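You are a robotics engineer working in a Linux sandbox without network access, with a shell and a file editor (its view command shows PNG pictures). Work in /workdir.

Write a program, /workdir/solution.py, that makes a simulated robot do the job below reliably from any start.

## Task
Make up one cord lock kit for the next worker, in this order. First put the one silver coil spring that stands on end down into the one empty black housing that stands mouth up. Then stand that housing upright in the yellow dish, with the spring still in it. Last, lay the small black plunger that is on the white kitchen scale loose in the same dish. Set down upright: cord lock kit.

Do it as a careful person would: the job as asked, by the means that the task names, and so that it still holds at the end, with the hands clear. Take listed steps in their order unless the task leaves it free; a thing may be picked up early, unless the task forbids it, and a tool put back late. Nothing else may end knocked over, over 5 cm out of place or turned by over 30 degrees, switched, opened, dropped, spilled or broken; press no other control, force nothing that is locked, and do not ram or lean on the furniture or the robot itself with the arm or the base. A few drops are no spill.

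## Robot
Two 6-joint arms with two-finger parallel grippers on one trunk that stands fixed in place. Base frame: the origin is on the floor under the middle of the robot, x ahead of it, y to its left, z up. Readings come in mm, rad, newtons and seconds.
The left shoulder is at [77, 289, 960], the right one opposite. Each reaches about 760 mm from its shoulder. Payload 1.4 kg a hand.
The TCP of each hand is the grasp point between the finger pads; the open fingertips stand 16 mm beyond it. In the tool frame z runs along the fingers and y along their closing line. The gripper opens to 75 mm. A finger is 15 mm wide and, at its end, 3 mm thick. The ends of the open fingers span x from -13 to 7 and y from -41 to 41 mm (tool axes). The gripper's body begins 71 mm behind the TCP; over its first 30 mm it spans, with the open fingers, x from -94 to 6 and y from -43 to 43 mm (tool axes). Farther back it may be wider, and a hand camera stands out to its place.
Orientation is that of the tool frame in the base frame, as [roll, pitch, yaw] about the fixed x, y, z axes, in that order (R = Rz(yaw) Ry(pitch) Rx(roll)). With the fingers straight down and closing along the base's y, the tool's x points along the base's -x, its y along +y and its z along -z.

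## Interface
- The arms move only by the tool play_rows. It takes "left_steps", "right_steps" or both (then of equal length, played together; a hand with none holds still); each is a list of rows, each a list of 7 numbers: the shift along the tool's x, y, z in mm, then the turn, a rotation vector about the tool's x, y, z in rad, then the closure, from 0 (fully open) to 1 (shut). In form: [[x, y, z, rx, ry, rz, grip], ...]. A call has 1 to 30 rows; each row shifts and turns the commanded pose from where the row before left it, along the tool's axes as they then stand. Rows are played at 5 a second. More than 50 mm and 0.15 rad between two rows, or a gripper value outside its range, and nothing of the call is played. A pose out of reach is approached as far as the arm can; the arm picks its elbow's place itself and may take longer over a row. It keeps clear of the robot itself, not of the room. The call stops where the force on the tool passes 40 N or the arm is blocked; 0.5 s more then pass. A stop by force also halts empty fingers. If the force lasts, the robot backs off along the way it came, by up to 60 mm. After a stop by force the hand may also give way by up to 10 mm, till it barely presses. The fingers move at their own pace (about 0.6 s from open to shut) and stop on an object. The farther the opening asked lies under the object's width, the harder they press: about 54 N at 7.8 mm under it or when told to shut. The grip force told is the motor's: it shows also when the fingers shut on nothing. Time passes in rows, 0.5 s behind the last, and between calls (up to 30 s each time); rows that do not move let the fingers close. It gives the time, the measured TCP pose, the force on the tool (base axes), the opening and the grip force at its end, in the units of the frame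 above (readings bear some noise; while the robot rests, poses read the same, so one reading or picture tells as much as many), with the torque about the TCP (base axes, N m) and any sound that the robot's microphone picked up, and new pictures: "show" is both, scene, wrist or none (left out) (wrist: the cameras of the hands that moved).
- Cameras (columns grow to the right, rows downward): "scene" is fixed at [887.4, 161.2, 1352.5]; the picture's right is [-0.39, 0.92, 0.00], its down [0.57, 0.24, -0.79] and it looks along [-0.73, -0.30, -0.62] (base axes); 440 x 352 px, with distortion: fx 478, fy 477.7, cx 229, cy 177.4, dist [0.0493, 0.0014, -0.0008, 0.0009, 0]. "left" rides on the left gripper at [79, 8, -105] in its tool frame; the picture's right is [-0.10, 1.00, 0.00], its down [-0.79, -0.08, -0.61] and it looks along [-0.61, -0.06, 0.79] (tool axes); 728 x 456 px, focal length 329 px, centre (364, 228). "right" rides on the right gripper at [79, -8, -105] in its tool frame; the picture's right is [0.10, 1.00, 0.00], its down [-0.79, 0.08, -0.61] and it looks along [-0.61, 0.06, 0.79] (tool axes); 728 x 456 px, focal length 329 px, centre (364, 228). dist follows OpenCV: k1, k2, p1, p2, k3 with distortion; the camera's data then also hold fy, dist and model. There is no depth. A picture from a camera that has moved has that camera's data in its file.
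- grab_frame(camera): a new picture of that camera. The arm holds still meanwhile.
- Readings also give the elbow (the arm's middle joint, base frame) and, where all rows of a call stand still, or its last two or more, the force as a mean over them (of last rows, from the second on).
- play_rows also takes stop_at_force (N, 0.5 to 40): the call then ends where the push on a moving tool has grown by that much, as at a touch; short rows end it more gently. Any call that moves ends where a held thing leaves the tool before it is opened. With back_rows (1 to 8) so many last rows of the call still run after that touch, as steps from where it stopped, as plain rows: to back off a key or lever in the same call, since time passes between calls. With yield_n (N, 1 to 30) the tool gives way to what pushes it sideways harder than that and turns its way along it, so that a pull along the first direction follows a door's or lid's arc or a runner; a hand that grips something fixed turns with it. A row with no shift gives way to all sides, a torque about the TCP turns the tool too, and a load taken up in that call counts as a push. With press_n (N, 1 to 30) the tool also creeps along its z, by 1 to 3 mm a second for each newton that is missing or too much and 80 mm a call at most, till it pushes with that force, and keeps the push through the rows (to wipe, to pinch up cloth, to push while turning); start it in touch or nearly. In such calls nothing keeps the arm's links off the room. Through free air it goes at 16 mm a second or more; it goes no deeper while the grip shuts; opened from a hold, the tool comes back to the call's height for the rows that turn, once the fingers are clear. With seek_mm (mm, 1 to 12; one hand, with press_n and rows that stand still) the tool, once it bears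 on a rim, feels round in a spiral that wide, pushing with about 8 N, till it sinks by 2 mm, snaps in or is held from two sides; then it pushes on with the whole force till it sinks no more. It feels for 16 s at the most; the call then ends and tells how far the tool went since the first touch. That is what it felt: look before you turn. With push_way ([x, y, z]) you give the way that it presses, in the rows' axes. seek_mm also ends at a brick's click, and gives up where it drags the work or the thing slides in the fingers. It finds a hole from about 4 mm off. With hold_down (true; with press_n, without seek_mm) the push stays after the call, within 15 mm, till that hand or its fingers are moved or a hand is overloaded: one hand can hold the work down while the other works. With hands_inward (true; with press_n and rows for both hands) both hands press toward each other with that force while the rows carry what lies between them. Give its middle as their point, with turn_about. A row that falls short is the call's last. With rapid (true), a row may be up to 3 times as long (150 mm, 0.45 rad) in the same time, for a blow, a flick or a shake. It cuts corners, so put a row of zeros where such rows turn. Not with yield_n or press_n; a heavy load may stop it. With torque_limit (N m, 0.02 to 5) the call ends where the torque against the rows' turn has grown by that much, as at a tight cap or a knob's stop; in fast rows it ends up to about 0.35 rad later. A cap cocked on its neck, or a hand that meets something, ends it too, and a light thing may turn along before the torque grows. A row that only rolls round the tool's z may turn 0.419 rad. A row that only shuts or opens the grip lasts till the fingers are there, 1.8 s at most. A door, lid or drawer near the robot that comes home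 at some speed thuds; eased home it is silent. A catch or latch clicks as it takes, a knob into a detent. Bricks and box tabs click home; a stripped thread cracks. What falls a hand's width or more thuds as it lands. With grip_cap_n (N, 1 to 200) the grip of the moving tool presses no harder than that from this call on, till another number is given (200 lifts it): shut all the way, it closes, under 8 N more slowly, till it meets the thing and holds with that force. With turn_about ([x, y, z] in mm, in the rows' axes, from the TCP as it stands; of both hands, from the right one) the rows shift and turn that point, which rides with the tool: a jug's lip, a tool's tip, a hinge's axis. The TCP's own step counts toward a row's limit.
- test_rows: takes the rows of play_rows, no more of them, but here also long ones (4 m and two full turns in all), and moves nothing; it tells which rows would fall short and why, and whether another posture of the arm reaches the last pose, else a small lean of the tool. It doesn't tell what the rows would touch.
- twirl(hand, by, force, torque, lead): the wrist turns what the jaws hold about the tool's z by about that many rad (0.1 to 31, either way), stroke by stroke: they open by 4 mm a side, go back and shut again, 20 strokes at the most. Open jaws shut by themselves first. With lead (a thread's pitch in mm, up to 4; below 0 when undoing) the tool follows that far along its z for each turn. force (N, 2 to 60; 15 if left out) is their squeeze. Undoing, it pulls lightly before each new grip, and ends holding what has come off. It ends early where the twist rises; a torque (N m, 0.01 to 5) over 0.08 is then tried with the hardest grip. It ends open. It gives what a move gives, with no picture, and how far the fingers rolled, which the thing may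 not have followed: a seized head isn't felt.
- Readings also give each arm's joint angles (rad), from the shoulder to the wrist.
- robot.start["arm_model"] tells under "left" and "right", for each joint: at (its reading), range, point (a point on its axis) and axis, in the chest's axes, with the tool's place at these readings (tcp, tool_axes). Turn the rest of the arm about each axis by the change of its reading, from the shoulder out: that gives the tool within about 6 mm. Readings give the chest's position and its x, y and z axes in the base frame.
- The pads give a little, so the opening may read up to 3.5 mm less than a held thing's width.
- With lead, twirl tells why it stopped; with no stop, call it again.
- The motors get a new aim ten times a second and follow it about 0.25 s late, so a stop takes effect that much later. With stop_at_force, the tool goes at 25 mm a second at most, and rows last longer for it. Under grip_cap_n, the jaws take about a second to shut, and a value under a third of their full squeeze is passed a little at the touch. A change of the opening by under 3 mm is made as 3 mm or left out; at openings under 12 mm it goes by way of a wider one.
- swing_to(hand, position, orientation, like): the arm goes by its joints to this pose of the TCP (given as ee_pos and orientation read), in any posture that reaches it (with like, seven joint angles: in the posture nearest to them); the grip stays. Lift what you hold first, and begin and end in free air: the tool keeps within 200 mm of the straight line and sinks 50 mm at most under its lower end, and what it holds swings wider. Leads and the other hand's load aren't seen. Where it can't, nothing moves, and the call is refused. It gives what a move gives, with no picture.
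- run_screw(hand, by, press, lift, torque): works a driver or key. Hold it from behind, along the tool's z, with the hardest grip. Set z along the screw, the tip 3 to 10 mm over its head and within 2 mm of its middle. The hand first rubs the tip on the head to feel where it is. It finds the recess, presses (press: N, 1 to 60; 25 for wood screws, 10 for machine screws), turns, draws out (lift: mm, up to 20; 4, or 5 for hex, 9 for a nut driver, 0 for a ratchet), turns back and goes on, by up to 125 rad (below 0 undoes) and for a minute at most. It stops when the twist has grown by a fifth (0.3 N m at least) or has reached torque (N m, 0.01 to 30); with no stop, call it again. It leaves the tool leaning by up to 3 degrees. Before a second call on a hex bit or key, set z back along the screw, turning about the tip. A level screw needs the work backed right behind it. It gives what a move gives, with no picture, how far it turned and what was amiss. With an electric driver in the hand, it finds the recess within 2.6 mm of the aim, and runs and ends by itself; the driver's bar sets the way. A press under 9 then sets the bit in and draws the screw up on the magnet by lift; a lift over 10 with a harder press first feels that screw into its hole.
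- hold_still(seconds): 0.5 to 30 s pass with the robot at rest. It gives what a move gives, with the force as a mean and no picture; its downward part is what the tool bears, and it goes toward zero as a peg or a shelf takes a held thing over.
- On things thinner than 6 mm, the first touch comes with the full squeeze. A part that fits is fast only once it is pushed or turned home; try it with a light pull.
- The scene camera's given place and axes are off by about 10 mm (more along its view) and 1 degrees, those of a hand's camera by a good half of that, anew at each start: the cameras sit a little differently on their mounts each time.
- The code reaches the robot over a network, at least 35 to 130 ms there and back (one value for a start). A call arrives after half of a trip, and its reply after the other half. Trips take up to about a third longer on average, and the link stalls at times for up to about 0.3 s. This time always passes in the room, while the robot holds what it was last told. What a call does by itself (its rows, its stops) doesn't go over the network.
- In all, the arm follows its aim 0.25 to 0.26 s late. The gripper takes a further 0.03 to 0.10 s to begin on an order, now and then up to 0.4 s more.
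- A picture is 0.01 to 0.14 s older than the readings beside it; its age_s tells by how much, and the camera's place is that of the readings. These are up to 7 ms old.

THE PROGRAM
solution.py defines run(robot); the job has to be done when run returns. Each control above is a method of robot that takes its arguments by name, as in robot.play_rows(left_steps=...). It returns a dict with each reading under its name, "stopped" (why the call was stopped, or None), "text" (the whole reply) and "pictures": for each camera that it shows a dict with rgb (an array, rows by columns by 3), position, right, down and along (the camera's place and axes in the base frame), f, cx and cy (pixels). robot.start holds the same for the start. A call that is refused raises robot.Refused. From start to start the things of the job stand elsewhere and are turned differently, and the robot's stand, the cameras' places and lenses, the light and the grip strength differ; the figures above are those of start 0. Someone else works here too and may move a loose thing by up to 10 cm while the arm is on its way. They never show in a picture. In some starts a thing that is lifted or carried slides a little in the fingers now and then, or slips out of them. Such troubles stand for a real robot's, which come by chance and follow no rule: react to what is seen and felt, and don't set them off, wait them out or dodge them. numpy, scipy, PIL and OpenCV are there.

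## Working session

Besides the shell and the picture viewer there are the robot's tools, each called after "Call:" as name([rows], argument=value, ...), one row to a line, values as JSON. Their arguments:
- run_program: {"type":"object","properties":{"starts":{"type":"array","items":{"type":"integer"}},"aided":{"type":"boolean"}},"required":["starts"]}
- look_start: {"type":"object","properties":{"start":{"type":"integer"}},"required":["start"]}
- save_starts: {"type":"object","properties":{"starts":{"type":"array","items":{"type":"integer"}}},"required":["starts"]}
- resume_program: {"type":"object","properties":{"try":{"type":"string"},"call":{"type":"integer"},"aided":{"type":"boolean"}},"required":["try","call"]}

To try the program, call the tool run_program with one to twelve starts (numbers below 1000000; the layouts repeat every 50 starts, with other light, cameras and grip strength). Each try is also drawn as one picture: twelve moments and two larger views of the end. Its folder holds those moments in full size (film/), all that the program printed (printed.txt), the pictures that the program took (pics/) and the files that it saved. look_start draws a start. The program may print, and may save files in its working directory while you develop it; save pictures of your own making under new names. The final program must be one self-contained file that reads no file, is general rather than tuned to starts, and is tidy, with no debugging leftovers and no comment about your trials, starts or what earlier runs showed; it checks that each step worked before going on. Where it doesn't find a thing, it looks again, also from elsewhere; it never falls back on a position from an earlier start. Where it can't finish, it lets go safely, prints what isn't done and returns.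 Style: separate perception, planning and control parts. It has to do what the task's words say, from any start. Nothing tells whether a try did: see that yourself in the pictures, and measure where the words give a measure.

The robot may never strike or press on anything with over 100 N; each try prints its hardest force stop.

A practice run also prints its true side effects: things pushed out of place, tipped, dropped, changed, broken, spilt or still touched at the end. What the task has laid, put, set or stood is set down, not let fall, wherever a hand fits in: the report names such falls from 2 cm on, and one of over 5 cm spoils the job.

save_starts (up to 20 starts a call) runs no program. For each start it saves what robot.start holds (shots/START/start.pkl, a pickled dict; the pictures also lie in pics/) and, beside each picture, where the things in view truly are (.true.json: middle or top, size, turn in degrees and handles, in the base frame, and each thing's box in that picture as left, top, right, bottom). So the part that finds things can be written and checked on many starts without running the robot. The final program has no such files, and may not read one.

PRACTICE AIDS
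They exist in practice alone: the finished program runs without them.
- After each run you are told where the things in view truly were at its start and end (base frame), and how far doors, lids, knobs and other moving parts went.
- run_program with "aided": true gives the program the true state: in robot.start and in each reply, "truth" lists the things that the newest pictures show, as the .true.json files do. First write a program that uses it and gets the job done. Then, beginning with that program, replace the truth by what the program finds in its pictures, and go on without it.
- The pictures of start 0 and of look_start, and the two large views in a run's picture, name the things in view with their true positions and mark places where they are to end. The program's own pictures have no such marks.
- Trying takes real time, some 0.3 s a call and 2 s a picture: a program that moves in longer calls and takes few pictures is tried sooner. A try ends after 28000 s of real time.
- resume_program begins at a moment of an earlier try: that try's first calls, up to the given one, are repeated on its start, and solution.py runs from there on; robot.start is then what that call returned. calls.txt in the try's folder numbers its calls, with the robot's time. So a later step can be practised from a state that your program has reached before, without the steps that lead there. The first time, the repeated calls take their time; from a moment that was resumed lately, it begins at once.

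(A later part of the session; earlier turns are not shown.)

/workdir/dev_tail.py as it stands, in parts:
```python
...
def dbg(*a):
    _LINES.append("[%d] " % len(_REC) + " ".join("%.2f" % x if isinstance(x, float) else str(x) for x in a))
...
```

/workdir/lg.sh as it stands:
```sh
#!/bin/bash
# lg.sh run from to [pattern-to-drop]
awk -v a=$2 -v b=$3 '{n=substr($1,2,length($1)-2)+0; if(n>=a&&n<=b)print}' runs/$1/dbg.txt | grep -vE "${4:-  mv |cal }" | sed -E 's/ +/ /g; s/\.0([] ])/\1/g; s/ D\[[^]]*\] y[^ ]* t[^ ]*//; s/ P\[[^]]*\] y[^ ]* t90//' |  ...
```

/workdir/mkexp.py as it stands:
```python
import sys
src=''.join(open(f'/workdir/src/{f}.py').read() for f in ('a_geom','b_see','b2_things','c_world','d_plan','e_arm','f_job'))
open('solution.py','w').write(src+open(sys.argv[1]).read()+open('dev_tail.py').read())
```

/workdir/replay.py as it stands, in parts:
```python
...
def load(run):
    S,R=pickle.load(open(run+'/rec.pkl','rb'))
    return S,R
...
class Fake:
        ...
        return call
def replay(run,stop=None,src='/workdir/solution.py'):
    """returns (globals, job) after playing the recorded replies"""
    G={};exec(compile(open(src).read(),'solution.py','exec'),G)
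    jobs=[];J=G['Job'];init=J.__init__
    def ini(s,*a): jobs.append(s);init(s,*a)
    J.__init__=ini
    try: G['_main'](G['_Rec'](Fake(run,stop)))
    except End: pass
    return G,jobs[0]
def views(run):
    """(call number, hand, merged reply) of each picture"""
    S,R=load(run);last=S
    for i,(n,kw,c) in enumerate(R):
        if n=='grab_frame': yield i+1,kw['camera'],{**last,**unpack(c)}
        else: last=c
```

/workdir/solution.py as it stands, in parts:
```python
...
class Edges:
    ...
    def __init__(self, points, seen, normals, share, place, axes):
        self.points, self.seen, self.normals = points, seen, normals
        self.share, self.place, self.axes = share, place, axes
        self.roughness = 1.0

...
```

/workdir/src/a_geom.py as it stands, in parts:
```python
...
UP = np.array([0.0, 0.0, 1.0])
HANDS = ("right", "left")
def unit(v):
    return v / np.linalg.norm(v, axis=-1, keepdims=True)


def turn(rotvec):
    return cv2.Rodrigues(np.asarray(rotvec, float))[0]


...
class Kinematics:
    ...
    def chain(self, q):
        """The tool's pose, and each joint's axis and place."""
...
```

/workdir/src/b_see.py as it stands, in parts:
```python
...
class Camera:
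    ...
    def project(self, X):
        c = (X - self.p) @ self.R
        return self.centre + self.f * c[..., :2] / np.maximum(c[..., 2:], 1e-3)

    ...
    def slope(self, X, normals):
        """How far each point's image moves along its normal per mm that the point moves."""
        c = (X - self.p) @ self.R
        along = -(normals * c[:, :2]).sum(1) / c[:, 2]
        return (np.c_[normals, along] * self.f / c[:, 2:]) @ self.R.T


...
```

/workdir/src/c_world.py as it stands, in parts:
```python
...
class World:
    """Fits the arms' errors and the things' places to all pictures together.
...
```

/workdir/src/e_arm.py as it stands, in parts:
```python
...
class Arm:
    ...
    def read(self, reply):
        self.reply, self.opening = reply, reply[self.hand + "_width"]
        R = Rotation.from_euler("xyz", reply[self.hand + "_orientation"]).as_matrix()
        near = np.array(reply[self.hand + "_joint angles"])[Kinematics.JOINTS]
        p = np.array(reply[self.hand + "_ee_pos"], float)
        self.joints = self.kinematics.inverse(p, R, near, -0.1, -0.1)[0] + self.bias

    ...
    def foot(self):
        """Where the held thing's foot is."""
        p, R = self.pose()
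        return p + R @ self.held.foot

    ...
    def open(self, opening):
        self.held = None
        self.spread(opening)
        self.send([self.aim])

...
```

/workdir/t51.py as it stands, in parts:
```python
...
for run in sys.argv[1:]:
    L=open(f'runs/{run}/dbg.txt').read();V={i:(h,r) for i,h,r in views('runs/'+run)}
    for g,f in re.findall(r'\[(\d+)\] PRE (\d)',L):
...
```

```bash
cd /workdir && cat > e7.py <<'E'
def run(robot):
    def pic(tag):
        p=robot.grab_frame(camera='left')['pictures']['left'];rgb=p['rgb'].astype(float)
        m=(np.minimum(rgb[...,0],rgb[...,1])-rgb[...,2]>60);ys,xs=np.nonzero(m)
        print(tag,'yellow at %.1f %.1f'%(xs.mean(),ys.mean()),np.round(p['position'],1),np.round(p['along'],4)*100,p['age_s'])
    pic('first');pic('second');pic('third')
    r=robot.hold_still(seconds=0.5);print(r['left_ee_pos'],r['left_joint angles']);pic('held')
    r=robot.hold_still(seconds=2);print(r['left_ee_pos'],r['left_joint angles']);pic('held2')
    r=robot.play_rows(left_steps=[[0,0,0,0,0,0,.467]]);print(r['left_ee_pos'],r['left_joint angles']);pic('zero')
    r=robot.play_rows(left_steps=[[0,0,3,0,0,0,.467],[0,0,-3,0,0,0,.467],[0,0,0,0,0,0,.467]]);print(r['left_ee_pos'],r['left_joint angles']);pic('wiggle')
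E
python mkexp.py e7.py
```

```text
(no output)
```

Call:
resume_program(try="021_start17", call=186, aided=true)

```text
start 17: the program ran to its end; ended at 349 s after 11 calls; force stops 0; side effects: none; picture: runs/024_start17/film.png
truly, at the start (base frame, mm): coil spring middle [429.0, -93.0, 758.0], turned -10.0 degrees; housing pocket top [431.0, -64.0, 752.0], turned 102.0 degrees; cord lock housing with spring middle [431.0, -64.0, 762.0], turned 102.0 degrees; yellow dish top [727.0, 67.0, 757.0], turned 101.0 degrees; cord lock plunger middle [458.0, 170.0, 771.0], turned 90.0 degrees; kitchen scale middle [492.0, 200.0, 759.0], turned 90.0 degrees; kitchen scale tare button middle [578.0, 255.0, 769.0], slid to -0.0 (shut 0.0, open 2.0)
truly, at the end (base frame, mm): housing pocket top [669.0, 75.0, 759.0], turned -19.0 degrees; cord lock housing with spring middle [669.0, 75.0, 769.0], turned -19.0 degrees; yellow dish top [690.0, 83.0, 757.0], turned 101.0 degrees; cord lock plunger middle [458.0, 170.0, 771.0], turned 90.0 degrees; yellow parts dish middle [690.0, 83.0, 769.0], turned 101.0 degrees; kitchen scale middle [492.0, 200.0, 759.0], turned 90.0 degrees; kitchen scale tare button middle [578.0, 255.0, 769.0], slid to -0.0 (shut 0.0, open 2.0); green drinking bottle middle [692.0, 350.0, 849.0], turned 90.0 degrees; hand brush middle [792.0, -90.0, 789.0], turned 180.0 degrees; white parts dish middle [880.0, 170.0, 769.0], turned 90.0 degrees
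truly, parts that move: kitchen scale tare button slides from 0 (shut) to 2 (open) mm: -0 at the start, -0 to -0 on the way, -0 at the end
first yellow at 389.6 173.5 [488.0 154.6 967.9] [ 82.4 -41.4 -38.7] 0.096
second yellow at 388.9 162.1 [488.1 154.6 968.2] [ 82.5 -41.4 -38.6] 0.067
third yellow at 388.3 154.7 [488.8 154.2 969.7] [ 82.7 -41.5 -37.9] 0.095
[597.3, 99.7, 918.7] [0.346, 1.016, 0.0, 0.597, 1.007, 1.524, -0.023]
held yellow at 387.9 151.2 [488.9 154.2 969.8] [ 82.7 -41.5 -37.9] 0.068
[597.4, 99.7, 918.7] [0.346, 1.016, 0.0, 0.595, 1.007, 1.524, -0.023]
held2 yellow at 388.0 151.3 [489.1 154.2 969.7] [ 82.7 -41.5 -37.8] 0.088
[597.5, 99.7, 918.7] [0.346, 1.018, 0.0, 0.595, 1.007, 1.524, -0.023]
zero yellow at 388.0 151.4 [489.1 154.2 969.7] [ 82.7 -41.5 -37.8] 0.073
[596.9, 100.3, 912.8] [0.344, 1.031, 0.0, 0.586, 1.016, 1.524, -0.023]
wiggle yellow at 388.2 160.9 [489.1 154.5 965.3] [ 82.2 -41.4 -39.1] 0.067
```

```bash
cd /workdir && cat > t55.py <<'E'
import re,glob,numpy as np
from replay import load
np.set_printoptions(suppress=True,precision=2,linewidth=200)
rows=[]
for run in sorted(glob.glob('runs/01[4-7]_*')+glob.glob('runs/021_*')):
    try: L=open(run+'/dbg.txt').read()
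    except: continue
    S,R=load(run);E=[];sl=[]
    g=re.search(r'\[(\d+)\] gripped spring +(\S+) (\S+) \[(.*)\]',L)
    if not g: continue
    for m in re.finditer(r'\[(\d+)\] aim \[([^\]]*)\]',L):
        i=int(m[1]);a=np.array(m[2].split(),float)
        if a[2]<1 or i>int(g[1])+45: continue
        c=R[i-1][2];T={t['name']:t for t in c['truth']};h=R[i-1][1]['camera']
        if 'coil spring' not in T or 'cord lock housing with spring' not in T: continue
        Hh=T['cord lock housing with spring']
        if Hh['tilt']>1: continue
        d=np.array(T['coil spring']['centre'])-Hh['centre'];o=np.array(c['pictures'][h]['along'])*[1,1,0];o/=np.linalg.norm(o)
        E.append([d@o-a[0],d[2]-20.5-a[2],T['coil spring']['tilt']])
        s=re.search(r'\[%d\] +slide (\S+)'%i,L)
        if s and s[1]!='None': sl.append(float(s[1]))
    if E: print(run[5:],len(E),np.mean(E,0),'slide',np.round(np.mean(sl),1) if sl else None,g[4]);rows.append([*np.mean(E,0),np.mean(sl) if sl else np.nan])
rows=np.array(rows);print(np.nanmean(rows,0),np.nanstd(rows,0))
E
python t55.py
```

```text
014_start0 2 [-1.78  1.45  0.  ] slide -0.3  0.0  0.0 26.3
014_start18 2 [0.33 0.05 0.  ] slide -0.7 -0.1 -0.0 27.0
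014_start4 3 [-0.69  0.4   0.  ] slide -1.0  0.6 -0.0 26.8
015_start11 11 [-3.42  2.12  0.27] slide 0.8  7.6  0.0 25.1
015_start13 2 [-0.8  -0.15  0.5 ] slide -11.6 -0.2 -0.0 25.8
015_start17 3 [0.32 0.   0.  ] slide -0.3 -0.3 -0.0 25.5
015_start2 2 [-2.49 -0.95  0.5 ] slide 4.9 -0.2  0.0 25.1
015_start25 3 [-0.24  2.13  0.67] slide -1.9 -1.2  0.0 26.4
015_start9 3 [-1.53  1.7   0.  ] slide -0.6  0.8  0.0 26.5
016_start10 3 [-0.35  0.2   0.33] slide -0.1  1.2 -0.0 26.0
016_start11 3 [0.13 2.77 0.67] slide -0.9  3.2  0.0 25.7
016_start15 3 [-0.62  0.6   0.  ] slide -1.8  1.1 -0.0 27.2
016_start16 5 [-2.05  0.12  0.  ] slide -1.7  6.3  0.0 24.9
016_start3 3 [-0.8  -0.03  5.33] slide 1.6  0.4  0.0 27.3
016_start9 3 [0.17 1.1  0.  ] slide -1.3  1.1 -0.0 26.7
017_start1 3 [ 1.56 -1.07  3.  ] slide -1.7  0.4  0.0 25.6
017_start12 4 [0.31 0.28 1.  ] slide -1.8  0.9 -0.0 27.5
017_start16 5 [ 0.25 -0.56  0.  ] slide -1.2  7.4  0.0 26.0
017_start17 8 [0.06 0.25 0.  ] slide -0.5 -0.0 -0.0 26.1
017_start5 3 [-0.64  0.23  1.  ] slide 0.8  3.2 -0.0 27.6
017_start6 3 [ 0.11 -0.43  0.  ] slide 0.7  0.8 -0.0 27.9
017_start7 4 [ 0.48 -0.78  1.  ] slide -2.2  0.2  0.0 26.1
017_start8 3 [-0.51  2.1   0.  ] slide -1.8 -0.4  0.0 26.2
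021_start1 3 [-0.26 -1.37  1.  ] slide 0.1  1.5  0.0 27.6
021_start14 3 [ 0.53 -0.1   1.  ] slide -1.6  0.3  0.0 27.4
021_start16 4 [ 1.28 -0.17  0.  ] slide -2.4  0.1  0.0 26.1
021_start17 2 [0.66 0.   0.  ] slide -0.4  1.0 -0.0 25.6
021_start19 3 [ 2.3  -3.37  1.  ] slide -0.6  1.0  0.0 26.4
021_start22 6 [ 1.01 -1.53  1.  ] slide -0.4 -0.0 -0.0 25.2
021_start23 5 [-0.04 -0.3   0.2 ] slide -1.6  1.8  0.0 26.7
021_start27 3 [-2.42  4.03  1.  ] slide 1.1  0.3  0.0 26.6
[-0.29  0.28  0.63 -0.91] [1.21 1.4  1.06 2.4 ]
```

```bash
cd /workdir && ./lg.sh 021_start19 60 93 "cal " | cut -c1-130; ./lg.sh 021_start27 72 93 "cal |  mv "| cut -c1-130
```

```text
[60] mv r 3 False lag [ -1.8 -18.7 2.7 -3.5 -1.6 -8.4] miss [ 0.9 -0.3 0.2]
[61] see housing [ 1.6 -2.6 0] 51 0.74 glint 0.39
[62] mv r 7 False lag [ 4.6 17.1 -9.8 5.8 -0.8 -8.9] miss [-0.7 -0.4 -1.4]
[63] see housing [-1 3.2 0] 51 0.64 glint 0.65
[64] mv r 13 False lag [ -1.4 -17.1 7.3 -4.5 1 7.2] miss [ 0.5 -0.3 -1.5]
[65] see housing [-0.9 -3.4 0] 51 0.78 glint 0.46
[65] SPRING right [ 0 -0.4]
[66] mv r 9 False lag [ 2.1 6.4 -2.9 -1.1 -3.8 1.6] miss [ 2.8 -1.9 -0.8]
[67] mv r 1 False lag [ 4.3 5.6 12.5 -3.8 -3.9 8.8] miss [ 1.6 -0.6 0.9]
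[68] see spring [-0.6 1.2 -0] 0 0.22
[70] mv r 5 True lag [ 2.2 -1.9 3.5 -2.7 -0.7 -0.6] miss [ 1.5 -0.5 0.4]
[71] see spring [ 0.3 -1 -0] 0 0.14
[72] mv r 4 True lag [ 0.5 -5.3 0.9 0.3 -0 -4.3] miss [ 0.4 0.4 -1.3]
[73] see spring [-0.1 -0.5 -0] 0 0.15
[74] mv r 3 True lag [ 1.3 -2.4 6.1 -5.1 3 5.3] miss [1.7 0.1 0.9]
[75] see spring [-0.6 -0.6 -0] 0 0.17
[75] take spring miss [-1.8 -0.7 -0.8]
[76] mv r 1 True lag [ 1.4 -5.8 7.2 -6.1 0.6 -1.8] miss [ 0.9 0 -0.1]
[77] see spring [0.3 0.2 0] 0 0.13
[77] take spring miss [-0.5 0.2 0.1]
[78] gripped spring 5.30 12.80 [ 1 0 26.4]
[79] mv r 5 False lag [ 1 -14.1 -8.2 4.9 0.9 0.7] miss [-0.3 0.2 -0.6]
[80] truth S[ 401 -263 803] y117 t1 H[341 36 762] y-129 t0
[81] mv r 14 False lag [ 2.9 14.9 -10.3 4.5 4.1 -6.2] miss [-0.1 1.2 1]
[82] see housing [-0.9 0.8 0] 52 0.80 glint 0.24
[83] mv r 3 True lag [ 1.4 -1.6 6.7 -5.5 -2.8 -0.5] miss [ 1.2 -0.7 1.4]
[84] slide -0.56
[84] mouth (array([1.0, 0.2, 0]), 29)
[84] aim [ 1.3 0.4 13.3]
[84] truth S[343 39 793] y162 t1 H[341 36 762] y-129 t0
[85] mv r 2 True lag [ 1.4 -7.5 7 -5.9 -2.2 -0.7] miss [ 0.1 -0.4 -1.2]
[86] slide -0.56
[86] mouth (array([ 0.5, -0.3, 0]), 18)
[86] aim [-0 0.3 5.2]
[86] truth S[342 38 784] y162 t1 H[341 36 762] y-129 t0
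[88] slide -0.56
[88] mouth (array([-0.4, 0.3, 0]), 17)
[88] aim [-0.2 -0.2 4.1]
[88] truth S[342 38 783] y161 t1 H[341 36 762] y-129 t0
[89] mv r 5 False lag [ 1 20.1 5.9 -0.9 0.5 -2.3] miss [2.6 0.4 3.4]
[90] mouth None
[90] aim [ 2.7 -0.3 -1.8]
[90] truth S[343 40 778] y161 t0 H[341 37 762] y-128 t32
[91] mv r 5 False lag [ 2.2 -18.6 -0.4 0.7 0.8 -0.6] miss [ 0.5 -0.2 -0.8]
[92] mv r 1 False lag [ 3.8 -16.4 1.9 -2.1 0.1 -2.9] miss [0.6 0.1 1.5]
[93] see housing [1.2 2.9 0] 48 0.56 glint 1.03
[74] see spring [ 0.3 -0.6 0] 0 0.23
[76] see spring [-0 -0 0] 0 0.15
[78] see spring [-0.3 0 0] 0 0.25
[78] take spring miss [ 0.2 0.2 -0.1]
[79] gripped spring 5.20 11.40 [ 0.3 0 26.6]
[81] truth S[ 439 -147 803] y161 t0 H[ 473 -209 762] y-168 t0
[83] see housing [-0.4 0.2 0] 13 0.73 glint 0.64
[85] slide 3.79
[85] mouth (array([ 0.3, 0.4, -0]), 17)
[85] aim [-1.1 1 6.3]
[85] truth S[ 470 -211 793] y151 t1 H[ 473 -209 762] y-168 t0
[87] slide -0.18
[87] mouth (array([-0.1, 0.1, -0]), 21)
[87] aim [0.1 0.5 6.9]
[87] truth S[ 471 -210 793] y151 t1 H[ 473 -209 762] y-168 t0
[89] slide -0.18
[89] mouth (array([-0.2, 0.3, -0]), 20)
[89] aim [-0.6 0.2 7.2]
[89] truth S[ 470 -210 794] y150 t1 H[ 473 -209 762] y-168 t0
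[91] mouth None
[91] aim [-1.1 -0.3 -3.5]
[91] truth S[ 470 -210 783] y150 t1 H[ 473 -209 762] y-168 t0
[93] mouth None
[93] aim [ 0.2 0 -7.3]
[93] truth S[ 471 -210 779] y150 t1 H[ 476 -208 763] y-173 t33
```

```bash
cd /workdir && cat > t56.py <<'E'
# dataset: world views up to the hover, with the truth of the spring
from replay import *
import glob,re,os,copy,io,contextlib
for run in sys.argv[1:]:
    L=open(f'runs/{run}/dbg.txt').read();g=re.search(r'\[(\d+)\] gripped spring',L)
    if not g: continue
    g=int(g[1]);aims=[int(m[1]) for m in re.finditer(r'\[(\d+)\] aim \[([^\]]*)\]',L) if float(m[2].split()[2])>1 and int(m[1])<g+45]
    k=0
    while k+1<len(aims) and aims[k+1]-aims[k]<=3: k+=1
    aims=aims[:k+1]
    if not aims: continue
    G={};exec(compile(open(f'runs/{run}/solution.py').read(),'solution.py','exec'),G)
    A=G['Arm'];ol=A.look;st=[]
    def look(s):
        v=ol(s);st.append((len(G['_REC']),v,s.reply.get('truth',[]),s.world));return v
    A.look=look
    F=Fake('runs/'+run,aims[-1])
    try:
        with contextlib.redirect_stdout(io.StringIO()): G['_main'](G['_Rec'](F))
    except End: pass
    except Exception as e: print(run,repr(e));continue
    W=st[-1][3];ids={};V=[]
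    ed=lambda e:dict(points=e.points,seen=e.seen,normals=e.normals,roughness=getattr(e,'roughness',1.0))
    for call,v,T,_ in st:
        V.append(dict(call=call,hand=v.hand,joints=v.joints,torque=v.torque,play=v.play,f=v.f,centre=v.centre,opening=v.opening,fingers=[ed(e) for e in v.finger_edges],
            sight=[(ids.setdefault(t,len(ids)),ed(e)) for t,e in v.sightings],truth={t['name']:t for t in T}))
    S={k:v for k,v in F.start.items()}
    pickle.dump(dict(run=run,start=S,views=V,things=[(t.name,t.pose,t.level) for t in ids],grip=g,aims=aims,errors=W.errors,table=W.table),open(f'ds/h_{run}.pk','wb'))
    print(run,len(V),g,aims,F.i)
E
R=($(ls runs | grep -E '^01[4-7]_|^021_')); (python t56.py ${R[@]:0:16} > o1.txt 2>&1 & python t56.py ${R[@]:16} > o2.txt 2>&1; wait); cat o1.txt o2.txt | wc -l; grep -i err o1.txt o2.txt; ls ds/h_* | wc -l
```

```text
19
o1.txt:FileNotFoundError: [Errno 2] No such file or directory: 'runs/016_start1/dbg.txt'
o2.txt:FileNotFoundError: [Errno 2] No such file or directory: 'runs/016_start17/dbg.txt'
9
```

```bash
cd /workdir && R=($(ls runs/0{14,15,16,17,21}_*/dbg.txt | cut -d/ -f2)); echo ${#R[@]}; (python t56.py ${R[@]:0:16} > o1.txt 2>&1 & python t56.py ${R[@]:16} > o2.txt 2>&1; wait); cat o1.txt o2.txt | tr '\n' ';'; ls ds/h_* | wc -l
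```

```text
33
014_start0 32 74 [80, 82] 82;014_start18 31 71 [77, 79] 79;014_start4 31 69 [75, 77, 79] 79;015_start11 37 82 [88, 90, 92] 92;015_start13 21 45 [51, 53] 53;015_start17 33 71 [77, 79, 81] 81;015_start2 32 78 [84, 86] 86;015_start25 32 74 [80, 82, 84] 84;015_start9 35 74 [80, 82, 84] 84;016_start10 43 101 [107, 109, 111] 111;016_start11 34 77 [83, 85, 87] 87;016_start15 33 76 [82, 84, 86] 86;016_start16 32 67 [73, 75, 77] 77;016_start3 41 101 [107, 109, 111] 111;016_start9 31 67 [73, 75, 77] 77;017_start1 32 73 [79, 81, 83] 83;017_start12 35 78 [84, 86, 88, 90] 90;017_start16 34 66 [72, 74, 76, 78, 80, 82] 82;017_start17 36 76 [82, 84, 86, 88] 88;017_start5 46 106 [112, 114, 116] 116;017_start6 33 75 [81, 83, 85] 85;017_start7 34 73 [79, 81, 83, 85] 85;017_start8 32 73 [79, 81, 83] 83;021_start1 34 78 [84, 86, 88] 88;021_start14 31 69 [75, 77, 79] 79;021_start16 35 73 [79, 81, 83, 85] 85;021_start17 33 74 [80, 82] 82;021_start19 35 78 [84, 86, 88] 88;021_start22 38 78 [84, 86, 88, 90, 92, 94] 94;021_start23 50 110 [116, 118, 120, 122, 124] 124;021_start27 36 79 [85, 87, 89] 89;31
```

```bash
cd /workdir && cat > ba.py <<'E'
import pickle,glob,sys,numpy as np
exec(open('/workdir/src/a_geom.py').read());exec(open('/workdir/src/b_see.py').read());exec(open('/workdir/src/c_world.py').read())
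np.set_printoptions(suppress=True,precision=2,linewidth=220)
def twists(K,q,tq):
    """columns: (omega, point or translation)"""
    p,R,ax,pt=K.chain(q);T=[]
    rot=lambda a,c:np.r_[a,np.cross(c,a)]   # v at origin
    tr=lambda d:np.r_[0,0,0,d]
    T+=[rot(ax[j],pt[j]) for j in range(6)]
    T+=[rot(ax[j],pt[j])*tq[j] for j in range(6)]
    up,fo=unit(pt[2]-pt[1]),unit(pt[3]-pt[2])
    T+=[rot(np.eye(3)[0],pt[0]),rot(np.eye(3)[1],pt[0])]  #12,13 base tilt
    T+=[tr(up),tr(fo),tr(unit(pt[4]-pt[3])),tr(R[:,2])]   #14-17 lengths
    T+=[rot(up,pt[1]),rot(fo,pt[2]),rot(np.cross(ax[1],UP),pt[1])]  #18-20 twist of links
    T+=[rot(ax[j],pt[j])*np.sin(q[j]) for j in (1,2,3)]+[rot(ax[j],pt[j])*np.cos(q[j]) for j in (1,2,3)] #21-26
    return np.array(T).T,p,R
BASE=dict(off=.03,sag=[1e-6,.002,.004,.02,.02,1e-6],tilt=1e-6,length=1e-6,twist=1e-6,gear=1e-6,z=1e-6,play=World.PLAY_SPREAD,f=1e-6,shift=5.,spin=.008,pix={},table=3.,size=0)
def fit(D,upto=None,rounds=5,truthfix=False,**o):
    o={**BASE,**o};W=World(D['start']);V=[v for v in D['views'] if upto is None or v['call']<=upto]
    NA=27+8;th=D['things'];N=1+2*NA+4*len(th);pix={**World.PIXEL_SPREAD,**o['pix']}
    spread=np.r_[[o['off']]*6,o['sag'],[o['tilt']]*2,[o['length']]*4,[o['twist']]*3,[o['gear']]*6,[o['shift']]*3,[o['spin']]*3,.5,o['f']]
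    prior=np.r_[o['table'],spread,spread,np.concatenate([[1e3,1e3,3,o['z'] if n!='scale' else 1e-6] for n,_,_ in th])]
    x=np.zeros(N);x[0]=D['table']-750
    for k,h in enumerate(HANDS): e=D['errors'][h];x[1+k*NA:13+k*NA]=e[:12];x[28+k*NA:35+k*NA]=e[12:]
    plays=[v['play'].copy() for v in V];ps=np.array(o['play'])
    def pose(v,play):
        a=1+HANDS.index(v['hand'])*NA;e=x[a:a+NA];K=W.kinematics[v['hand']]
        q=v['joints']+e[:6]+e[6:12]*v['torque']+play;T,p,R=twists(K,q,v['torque']);t=T[:,12:]@e[12:27]
        p=p+np.cross(t[:3],p)+t[3:];R=turn(t[:3])@R
        s,A=W.mounts[v['hand']];s=s+e[27:30];A=turn(e[30:33])@A
        return a,e,T,p,R,s,A
    def place(i): c=1+2*NA+4*i;return np.r_[th[i][1][:2]+x[c:c+2],750+x[0]+th[i][2]+x[c+3]],th[i][1][2]+x[c+2]
    for it in range(rounds):
        H=np.diag(prior**-2.);g=x/prior**2;keep=[];cost=(x**2/prior**2).sum();n=0
        for v,play in zip(V,plays):
            if not(v['sight'] or v['fingers']): keep.append(None);continue
            a,e,T,p,R,s,A=pose(v,play);f=v['f']*(1+e[34]);E=[];JJ=[]
            for i,ed in [(None,d) for d in v['fingers']]+v['sight']:
                J=np.zeros((len(ed['points']),N+6));own=J[:,a:a+NA]
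                if i is None: cam,RR,X,sp,name=Camera(s,A,f,v['centre']),np.eye(3),ed['points'],.15,'f'
                else:
                    name=th[i][0];P,yaw=place(i);arms=ed['points']@turn(yaw*UP).T;X=P+arms;cam,RR,sp=Camera(p+R@s,R@A,f,v['centre']),R,pix[name]*ed['roughness']
                uv=cam.project(X);err=((uv-ed['seen'])*ed['normals']).sum(1);sl=cam.slope(X,ed['normals'])
                own[:,27:30]=-sl@RR;own[:,30:33]=-np.cross(X-cam.p,sl)@RR;own[:,34]=((uv-v['centre'])*ed['normals']).sum(1)
                if i is not None:
                    own[:,:27]=-np.c_[np.cross(X,sl),sl]@T;J[:,N:]=own[:,:6];c=1+2*NA+4*i
                    J[:,0]=J[:,c+3]=sl[:,2];J[:,c:c+2]=sl[:,:2]
                    if name not in('spring','dish'): J[:,c+2]=np.cross(arms,sl)[:,2]
                if name in('f','scale'): own[:,33]=-1 if i is None else 1;err=err+e[33]*own[:,33]
                elif name!='dish': err,J=err-err.mean(),J-J.mean(0)
                w=1/(sp*np.sqrt(len(err)/4))/np.sqrt(1+np.mean(err**2)/(4*sp+1)**2);E.append(err*w);JJ.append(J*w)
            err,J=np.concatenate(E),np.vstack(JJ);S_,O=J[:,:N],J[:,N:];inv=np.linalg.inv(O.T@O+np.diag(ps**-2))
            link,pull=S_.T@O,O.T@err+play/ps**2;H+=S_.T@S_-link@inv@link.T;g+=S_.T@err-link@inv@pull;keep.append((inv,link,pull))
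            cost+=err@err+(play**2/ps**2).sum()+np.linalg.slogdet(np.eye(6)+(O*ps).T@(O*ps))[1]
        step=-np.linalg.solve(H,g);x+=step
        for k,play in zip(keep,plays):
            if k: play-=k[0]@(k[2]+k[1].T@step)
    cost+=np.linalg.slogdet(H*prior[:,None]*prior)[1]
    return dict(x=x,V=V,plays=plays,pose=pose,place=place,cost=cost,H=H)
def evaluate(D,**o):
    F=fit(D,**o);V,pl=F['V'],F['plays'];th=D['things']
    gi=[k for k,v in enumerate(V) if v['call']<D['grip']][-1]
    sp=[i for i,t in enumerate(th) if t[0]=='spring'][-1];ho=[i for i,t in enumerate(th) if t[0]=='housing'][-1]
    _,_,_,p,R,_,_=F['pose'](V[gi],pl[gi]);foot=R.T@(F['place'](sp)[0]-p)*[1,0,1];E=[]
    for v,play in zip(V,pl):
        T=v['truth']
        if v['call'] in D['aims'] and 'coil spring' in T and 'cord lock housing with spring' in T:
            _,_,_,p,R,_,_=F['pose'](v,play);o_=-unit(R[:,0]*[1,1,0]);est=p+R@foot-F['place'](ho)[0]
            d=np.array(T['coil spring']['centre'])-T['cord lock housing with spring']['centre']+[0,0,3.5];E.append([(d-est)@o_,(d-est)[2]])
    return np.r_[np.mean(E,0),F['cost'],foot[2]-16,np.linalg.norm(F['place'](sp)[0]-F['place'](ho)[0])]
DS=[pickle.load(open(f,'rb')) for f in sorted(glob.glob('/workdir/ds/h_*.pk'))]
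def score(verbose=False,**o):
    E=np.array([evaluate(D,**o) for D in DS])
    if verbose:
        for D,e in zip(DS,E): print(D['run'],e)
    print(o,'along med|.| %.2f  z mean %.2f sd %.2f max %.1f cost %.1f'%(np.median(abs(E[:,0])),E[:,1].mean(),E[:,1].std(),abs(E[:,1]).max(),E[:,2].mean()),flush=True)
    return E
E
time OMP_NUM_THREADS=1 python -c "
from ba import *
score(True)"
```

```text
014_start0 [ -1.75   1.48 762.91  10.32 141.97]
014_start18 [  0.3    0.08 776.04  10.99 100.09]
014_start4 [ -0.65   0.43 662.5   10.84  95.47]
015_start11 [ -2.86   3.57 853.31   9.01 251.95]
015_start13 [ -0.84  -0.12 562.81   9.83  56.23]
015_start17 [  1.27   0.81 739.41  10.35  29.48]
015_start2 [ -2.5   -0.88 682.27   9.18 151.36]
015_start25 [ -0.28   2.17 826.64  10.4  129.52]
015_start9 [ -1.55   1.72 779.92  10.57  72.24]
016_start10 [  -0.37    0.21 1103.18   10.04  260.45]
016_start11 [  0.19   2.73 830.13   9.67 176.96]
016_start15 [ -0.54   0.62 796.09  11.19  63.38]
016_start16 [ -0.23   0.28 735.84   9.09 173.37]
016_start3 [  -0.88   -0.04 1152.76   11.28   70.28]
016_start9 [  0.12   1.13 714.11  10.72  71.2 ]
017_start1 [  1.54  -1.05 760.55   9.55 161.77]
017_start12 [ -1.53  -1.51 825.09   9.68  56.65]
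017_start16 [  0.73  -0.65 748.23  10.11 171.52]
017_start17 [  1.65   1.35 807.54  11.24  32.62]
017_start5 [  -0.75    0.27 1129.36   11.59   97.25]
017_start6 [  0.17  -0.4  767.59  11.89 125.74]
017_start7 [  0.43  -0.72 740.38  10.11  72.59]
017_start8 [ -0.5    2.1  769.42  10.16 111.99]
021_start1 [ -0.27  -1.38 811.2   11.58 161.89]
021_start14 [  0.54  -0.08 728.1   11.42 108.25]
021_start16 [  1.37  -0.33 733.69   9.97  60.37]
021_start17 [  2.37   2.11 785.91  11.7   28.69]
021_start19 [  2.26  -3.37 809.67  10.47 306.92]
021_start22 [   0.88   -1.33 1162.51    9.41   99.73]
021_start23 [  -0.07   -0.29 1112.15   10.7    59.39]
021_start27 [ -2.4    0.25 737.64  10.64  70.85]
{} along med|.| 0.75  z mean 0.30 sd 1.41 max 3.6 cost 819.6
real	0m5.478s
user	0m5.334s
sys	0m0.098s
```

```bash
cd /workdir && cat > t57.py <<'E'
from ba import *
import sys
A=[dict(z=1.),dict(z=3.),dict(tilt=.01),dict(length=3.),dict(twist=.02),dict(gear=.02),dict(f=.01),dict(sag=[1e-6,.004,.008,.04,.04,1e-6]),dict(play=World.PLAY_SPREAD*2),dict(play=World.PLAY_SPREAD*.5),
   dict(off=.06),dict(shift=10.,spin=.016),dict(table=.5),dict(table=10.),dict(pix=dict(housing=.4,spring=.7)),dict(pix=dict(scale=.5))]
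for o in A[int(sys.argv[1])::2]: score(**o)
E
export OMP_NUM_THREADS=1; (python t57.py 0 > o1.txt & python t57.py 1 > o2.txt; wait); cat o1.txt o2.txt; ./lg.sh 021_start17 58 84 "cal |mv"
```

```text
{'z': 1.0} along med|.| 1.00  z mean 1.02 sd 1.32 max 3.3 cost 818.7
{'tilt': 0.01} along med|.| 0.95  z mean 0.48 sd 1.06 max 2.7 cost 810.2
{'twist': 0.02} along med|.| 0.81  z mean 0.28 sd 1.41 max 3.6 cost 821.2
{'f': 0.01} along med|.| 0.75  z mean 0.30 sd 1.42 max 3.6 cost 820.8
{'play': array([0.01, 0.  , 0.  , 0.  , 0.  , 0.  ])} along med|.| 0.59  z mean 0.38 sd 1.41 max 4.0 cost 867.4
{'off': 0.06} along med|.| 0.77  z mean 0.31 sd 1.41 max 3.6 cost 822.5
{'table': 0.5} along med|.| 0.76  z mean 0.21 sd 1.40 max 3.6 cost 820.5
{'pix': {'housing': 0.4, 'spring': 0.7}} along med|.| 0.82  z mean 0.18 sd 1.38 max 3.4 cost 678.6
{'z': 3.0} along med|.| 1.57  z mean 2.39 sd 1.83 max 5.6 cost 819.0
{'length': 3.0} along med|.| 0.84  z mean 0.36 sd 1.46 max 4.0 cost 819.6
{'gear': 0.02} along med|.| 0.96  z mean 0.36 sd 1.56 max 5.0 cost 820.4
{'sag': [1e-06, 0.004, 0.008, 0.04, 0.04, 1e-06]} along med|.| 0.80  z mean 0.32 sd 1.42 max 3.6 cost 824.3
{'play': array([0., 0., 0., 0., 0., 0.])} along med|.| 0.90  z mean 0.31 sd 1.43 max 3.4 cost 839.6
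{'shift': 10.0, 'spin': 0.016} along med|.| 0.75  z mean 0.30 sd 1.41 max 3.6 cost 825.2
{'table': 10.0} along med|.| 0.81  z mean 0.35 sd 1.42 max 3.6 cost 820.2
{'pix': {'scale': 0.5}} along med|.| 0.85  z mean 0.36 sd 1.45 max 3.8 cost 762.5
[58] see housing [1 0.4 0] 32 0.80 glint 0.55
[58] SPRING right [0 0.1]
[61] see spring [-1.8 -0.2 -0] 0 0.19
[64] see spring [-0.4 1.4 -0] 0 0.27
[66] see spring [-0.2 0.4 -0] 0 0.23
[68] see spring [ 0.3 -0.5 0] 0 0.28
[68] take spring miss [ 0.2 -1.8 1.2]
[70] see spring [ 0.1 -0.1 -0] 0 0.23
[70] take spring miss [-0.2 -1.4 1.1]
[72] see spring [-0.2 -0.4 -0] 0 0.26
[72] take spring miss [-2.2 -0.8 -1.2]
[74] gripped spring 5.30 12.00 [ 1 -0 25.6]
[76] truth S[429 -94 802] y-8 t0 H[431 -65 762] y32 t0
[78] see housing [-1.6 1.5 0] 32 0.84 glint 0.51
[80] slide -0.43
[80] mouth (array([ 0.7, -0.4, 0]), 27)
[80] aim [-0.3 -0.7 12.6]
[80] truth S[431 -64 795] y21 t0 H[431 -65 762] y32 t0
[82] slide -0.42
[82] mouth (array([ 0.2, -0.0, -0]), 18)
[82] aim [-0.4 -0.1 5.4]
[82] truth S[431 -65 788] y21 t0 H[431 -65 762] y32 t0
[84] mouth None
[84] aim [-1.2 -0.5 -3.9]
[84] truth S[431 -65 779] y21 t0 H[431 -65 762] y32 t0
```

```bash
cd /workdir && python - <<'E'
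s=open('ba.py').read()
s=s.replace("def score(","DS=[D for D in DS if any(v['call']==D['grip']-1 for v in D['views'])]\ndef score(")
open('ba.py','w').write(s)
E
cat > t58.py <<'E'
from ba import *
out=[]
for D in DS:
    F=fit(D,z=3.,tilt=.01);x=F['x'];NA=35;th=D['things'];C=np.linalg.inv(F['H'])
    h=HANDS.index(D['views'][-1]['hand'])
    sp=[i for i,t in enumerate(th) if t[0]=='spring'][-1];ho=[i for i,t in enumerate(th) if t[0]=='housing'][-1]
    r=[x[71+4*sp+3],x[71+4*ho+3],np.sqrt(C[74+4*sp,74+4*sp]),np.sqrt(C[74+4*ho,74+4*ho])]
    F=fit(D,tilt=.01);x=F['x'];C=np.linalg.inv(F['H'])
    print(D['run'],np.array(r),'tilt',x[13:15]*1e3,x[48:50]*1e3,np.sqrt(np.diag(C)[13+35*h:15+35*h])*1e3,'table %.1f'%x[0],evaluate(D,tilt=.01)[:2]);out.append(r)
print(np.mean(out,0),np.std(out,0))
E
OMP_NUM_THREADS=1 python t58.py
```

```text
014_start0 [-1.43  0.78  1.63  1.78] tilt [ 2.46 -7.52] [0. 0.] [6.   6.08] table -4.3 [-1.61  1.23]
014_start18 [-1.89  0.69  1.64  1.6 ] tilt [-11.45  -8.33] [0. 0.] [6.17 5.65] table -2.2 [-0.17  0.68]
014_start4 [-1.25  0.46  1.75  1.61] tilt [-2.56 -8.41] [0. 0.] [6.91 5.61] table -2.1 [-0.49  0.14]
015_start11 [-0.36  1.14  1.37  1.83] tilt [0. 0.] [ 4.4  -4.83] [2.93 5.51] table 2.0 [-1.5   2.67]
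015_start13 [-1.04  0.99  1.66  1.6 ] tilt [ -1.83 -12.89] [0. 0.] [5.93 5.05] table -1.2 [-1.19  0.4 ]
015_start2 [2.57 1.76 1.73 1.7 ] tilt [0. 0.] [ 4.75 -1.24] [3.28 5.91] table 0.4 [-2.08 -1.47]
015_start25 [-2.96  0.01  1.46  1.59] tilt [ -2.28 -13.58] [0. 0.] [6.26 5.6 ] table -4.4 [0.31 1.15]
015_start9 [-0.91  1.55  1.69  1.71] tilt [ 3.15 -4.81] [0. 0.] [5.66 6.61] table -2.6 [-1.57  1.75]
016_start10 [-3.13  1.26  1.63  1.42] tilt [ -9.9  -20.58] [  5.72 -11.53] [6.24 5.21] table -2.4 [-0.88  0.84]
016_start11 [ 0.56 -1.29  1.38  1.85] tilt [0. 0.] [ 3.98 -7.61] [2.92 5.3 ] table 1.1 [1.28 1.57]
016_start15 [-5.1  -0.03  1.69  1.67] tilt [0. 0.] [13.9 -7.7] [5.73 7.14] table -1.2 [ 0.01 -0.27]
016_start16 [-0.15 -0.77  1.65  1.67] tilt [-4.7  -6.97] [0. 0.] [5.17 6.64] table -3.1 [-0.44  0.33]
016_start3 [-0.63  3.48  1.63  1.61] tilt [-4.78 -2.71] [ 5.28 -6.15] [4.82 6.06] table -0.3 [-1.17  0.32]
016_start9 [-2.    1.24  1.78  1.72] tilt [ 3.91 -4.37] [0. 0.] [5.78 6.67] table -2.9 [0.05 1.24]
017_start1 [0.54 2.   1.65 1.64] tilt [-8.9  4.2] [0. 0.] [4.91 5.79] table 0.6 [ 0.86 -0.05]
017_start16 [-0.99 -0.9   1.75  1.38] tilt [ 1.23 -5.62] [0. 0.] [5.17 6.69] table -1.6 [ 0.73 -0.67]
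017_start5 [0.07 0.44 1.27 1.5 ] tilt [-5.86 -5.95] [ 0.29 -0.59] [6.25 4.97] table -1.0 [-1.18  0.83]
017_start6 [-1.21 -0.01  1.54  1.64] tilt [ -1.68 -12.69] [0. 0.] [6.14 5.64] table -2.1 [-0.09 -0.02]
017_start7 [-2.46  0.92  1.72  1.74] tilt [-3.24 -1.66] [0. 0.] [6.18 5.59] table -3.1 [ 0.27 -0.46]
017_start8 [-3.57  0.47  1.75  1.69] tilt [-7.44 -6.25] [0. 0.] [5.58 6.31] table -3.2 [-0.16  1.38]
021_start1 [-0.15  2.55  1.67  1.66] tilt [-7.62  5.21] [0. 0.] [4.89 5.79] table 0.4 [-0.78 -0.6 ]
021_start14 [-2.11  1.97  1.84  1.67] tilt [ -7.   -11.13] [0. 0.] [5.69 6.42] table -2.2 [0.12 0.55]
021_start16 [-2.63  1.5   1.7   1.65] tilt [-0.35 -8.  ] [0. 0.] [5.15 6.69] table -3.8 [ 1.21 -0.11]
021_start19 [-1.55  0.15  1.78  1.64] tilt [-17.08 -13.69] [0. 0.] [4.96 5.52] table -2.6 [-0.98  2.08]
021_start22 [0.42 2.3  1.5  1.59] tilt [ 2.68 -2.89] [0. 0.] [5.73 6.8 ] table -0.9 [ 0.95 -1.43]
021_start23 [1.3  2.16 1.71 1.75] tilt [ 0.98 -9.68] [ 6.26 -2.15] [6.18 5.4 ] table -0.4 [ 0.04 -0.56]
021_start27 [0.41 2.16 1.74 1.8 ] tilt [-6.65 -9.47] [0. 0.] [5.39 7.02] table -2.7 [-2.02 -0.47]
[-1.1   1.    1.64  1.66] [1.61 1.1  0.14 0.11]
```

```bash
cd /workdir && python - <<'E'
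s=open('ba.py').read()
s=s.replace("    x=np.zeros(N);x[0]","""    mean=np.zeros(N)
    if 'em' in o:
        m,sd=o['em'];prior[0],mean[0]=sd[37],m[37]
        for k in (0,1): prior[1+k*NA:1+k*NA+NA]=sd[:NA];mean[1+k*NA:1+k*NA+NA]=m[:NA]*(MIRROR if k else 1)
        for i,(n,_,_) in enumerate(th):
            if n in('spring','housing'): j=35+(n=='housing');mean[74+4*i]=m[j];prior[74+4*i]=sd[j]
    x=mean.copy();x[0]""")
s=s.replace("g=x/prior**2;keep=[];cost=(x**2/prior**2).sum()","g=(x-mean)/prior**2;keep=[];cost=((x-mean)**2/prior**2).sum()")
s=s.replace("BASE=dict","MIRROR=np.ones(35);MIRROR[[0,4,5,12,18,19,20,28,30,32]]=-1\nBASE=dict")
open('ba.py','w').write(s)
E
cat > t59.py <<'E'
from ba import *
from multiprocessing import Pool
names='o1 o2 o3 o4 o5 o6 s1 s2 s3 s4 s5 s6 tx ty L1 L2 L3 L4 w1 w2 w3 sin2 sin3 sin4 cos2 cos3 cos4 cx cy cz rx ry rz bleed f zs zh table'.split()
m=np.zeros(38);sd=np.r_[[.03]*6,1e-6,.002,.004,.02,.02,1e-6,.008,.008,[1.5]*4,[.005]*3,[1e-6]*6,[5]*3,[.008]*3,.5,.004,1.5,1.5,3]
def one(a):
    D,m,sd=a;F=fit(D,em=(m,sd),rounds=3);x=F['x'];v=np.diag(np.linalg.inv(F['H']));th=D['things'];R=[]
    for k,h in enumerate(HANDS):
        if sum(bool(w['sight']) for w in D['views'] if w['hand']==h)>6:
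            R+=[(j,x[1+35*k+j]*(MIRROR[j] if k else 1),v[1+35*k+j]) for j in range(35)]
    for j,n in ((35,'spring'),(36,'housing')):
        i=[i for i,t in enumerate(th) if t[0]==n][-1];R.append((j,x[74+4*i],v[74+4*i]))
    return R+[(37,x[0],v[0])],F['cost']
with Pool(2) as P:
    for it in range(40):
        O=P.map(one,[(D,m,sd) for D in DS]);R=np.array([r for o in O for r in o[0]])
        for j in range(38):
            r=R[R[:,0]==j]
            if sd[j]<2e-6: continue
            gam=np.clip(1-r[:,2]/sd[j]**2,1e-3,1)
            m[j]+=.35*(r[:,1]-m[j]).sum()/(gam.sum()+1)
            sd[j]=max(.5*sd[j]+.5*np.sqrt(((r[:,1]-m[j])**2).sum()/gam.sum()),3e-6) if gam.sum()>.5 else sd[j]
        if it%8==0: print(it,np.mean([o[1] for o in O]),flush=True)
for n,a,b in zip(names,m,sd):
    k=1 if n[0] in 'Lzb' or n in('cx','cy','cz','table') else 1e3
    print(n,'%.2f±%.2f'%(a*k,b*k),end='; ')
print();pickle.dump((m,sd),open('em.pk','wb'))
E=np.array([evaluate(D,em=(m,sd)) for D in DS]);print(E[:,:2].T,E.mean(0),E.std(0))
E
time OMP_NUM_THREADS=1 python t59.py
```

```text
0 817.0303763398962
8 798.2821805936231
16 798.1815684490591
24 798.5014163426195
32 798.7861479377294
o1 5.12±30.95; o2 3.64±0.55; o3 12.90±4.10; o4 -1.88±42.12; o5 3.82±23.82; o6 -27.13±38.16; s1 0.00±0.00; s2 0.35±0.07; s3 -1.67±0.14; s4 1.53±2.62; s5 12.66±1.28; s6 0.00±0.00; tx -4.79±3.17; ty -9.25±2.77; L1 -0.03±0.54; L2 -1.36±0.71; L3 -2.22±0.64; L4 -0.78±0.16; w1 -1.31±3.50; w2 -1.96±1.42; w3 0.93±0.76; sin2 0.00±0.00; sin3 0.00±0.00; sin4 0.00±0.00; cos2 0.00±0.00; cos3 0.00±0.00; cos4 0.00±0.00; cx -0.57±4.30; cy 1.10±3.25; cz 2.44±4.36; rx 0.10±6.22; ry 0.49±6.82; rz 2.11±6.69; bleed -0.08±0.11; f -0.09±0.77; zs -0.18±0.79; zh 2.25±0.23; table 0.85±1.31; 
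[[-2.42 -1.78 -2.09 -2.64 -2.57 -3.03 -1.25 -2.6  -1.82 -0.12 -2.16 -2.44 -2.68 -1.03 -0.32 -1.7  -2.14 -1.3  -1.32 -1.7  -2.11 -1.28 -0.62 -1.84 -0.99 -0.96 -3.33]
 [ 2.81  3.18  2.6   3.58  2.62  0.12  3.63  3.6   2.1   3.45  3.27  1.61  2.89  3.19  1.79  0.62  2.15  1.95  2.35  4.01  1.51  2.97  2.74  3.56  1.49  1.25  1.78]] [ -1.79   2.47 797.62  11.84 126.21] [  0.8    0.97 155.86   1.66  64.41]
real	1m9.017s
user	1m56.827s
sys	0m1.921s
```

```bash
cd /workdir && cat > t60.py <<'E'
from replay import *
import re
ims=[]
for run in sys.argv[1:]:
    L=open(f'runs/{run}/dbg.txt').read();A=[(int(m[1]),np.array(m[2].split(),float)) for m in re.finditer(r'\[(\d+)\] aim \[([^\]]*)\]',L)]
    k=next(i for i,a in enumerate(A) if a[1][2]<1);calls=[a[0] for a in A[k-1:k+2]];calls.append(calls[-1]+2)
    V={i:(h,r) for i,h,r in views('runs/'+run)}
    for i in calls:
        if i not in V: ims.append(0*ims[0]);continue
        h,r=V[i];rgb=r['pictures'][h]['rgb'];cx,cy,k=364,186,3
        im=cv2.resize((255*(rgb[cy-40:cy+44,cx-27:cx+27,::-1]/255.)**.5).astype(np.uint8),None,fx=k,fy=k,interpolation=cv2.INTER_CUBIC)
        cv2.putText(im,f'{run[9:]} {i}',(2,14),0,.45,(0,255,255),1); ims.append(im)
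while len(ims)%8: ims.append(0*ims[0])
cv2.imwrite('m.png',np.vstack([np.hstack(ims[i:i+8]) for i in range(0,len(ims),8)]))
E
rm -f m.png; python t60.py 021_start{16,22,14,1,23,17,19,27}
```

```text
(no output)
```

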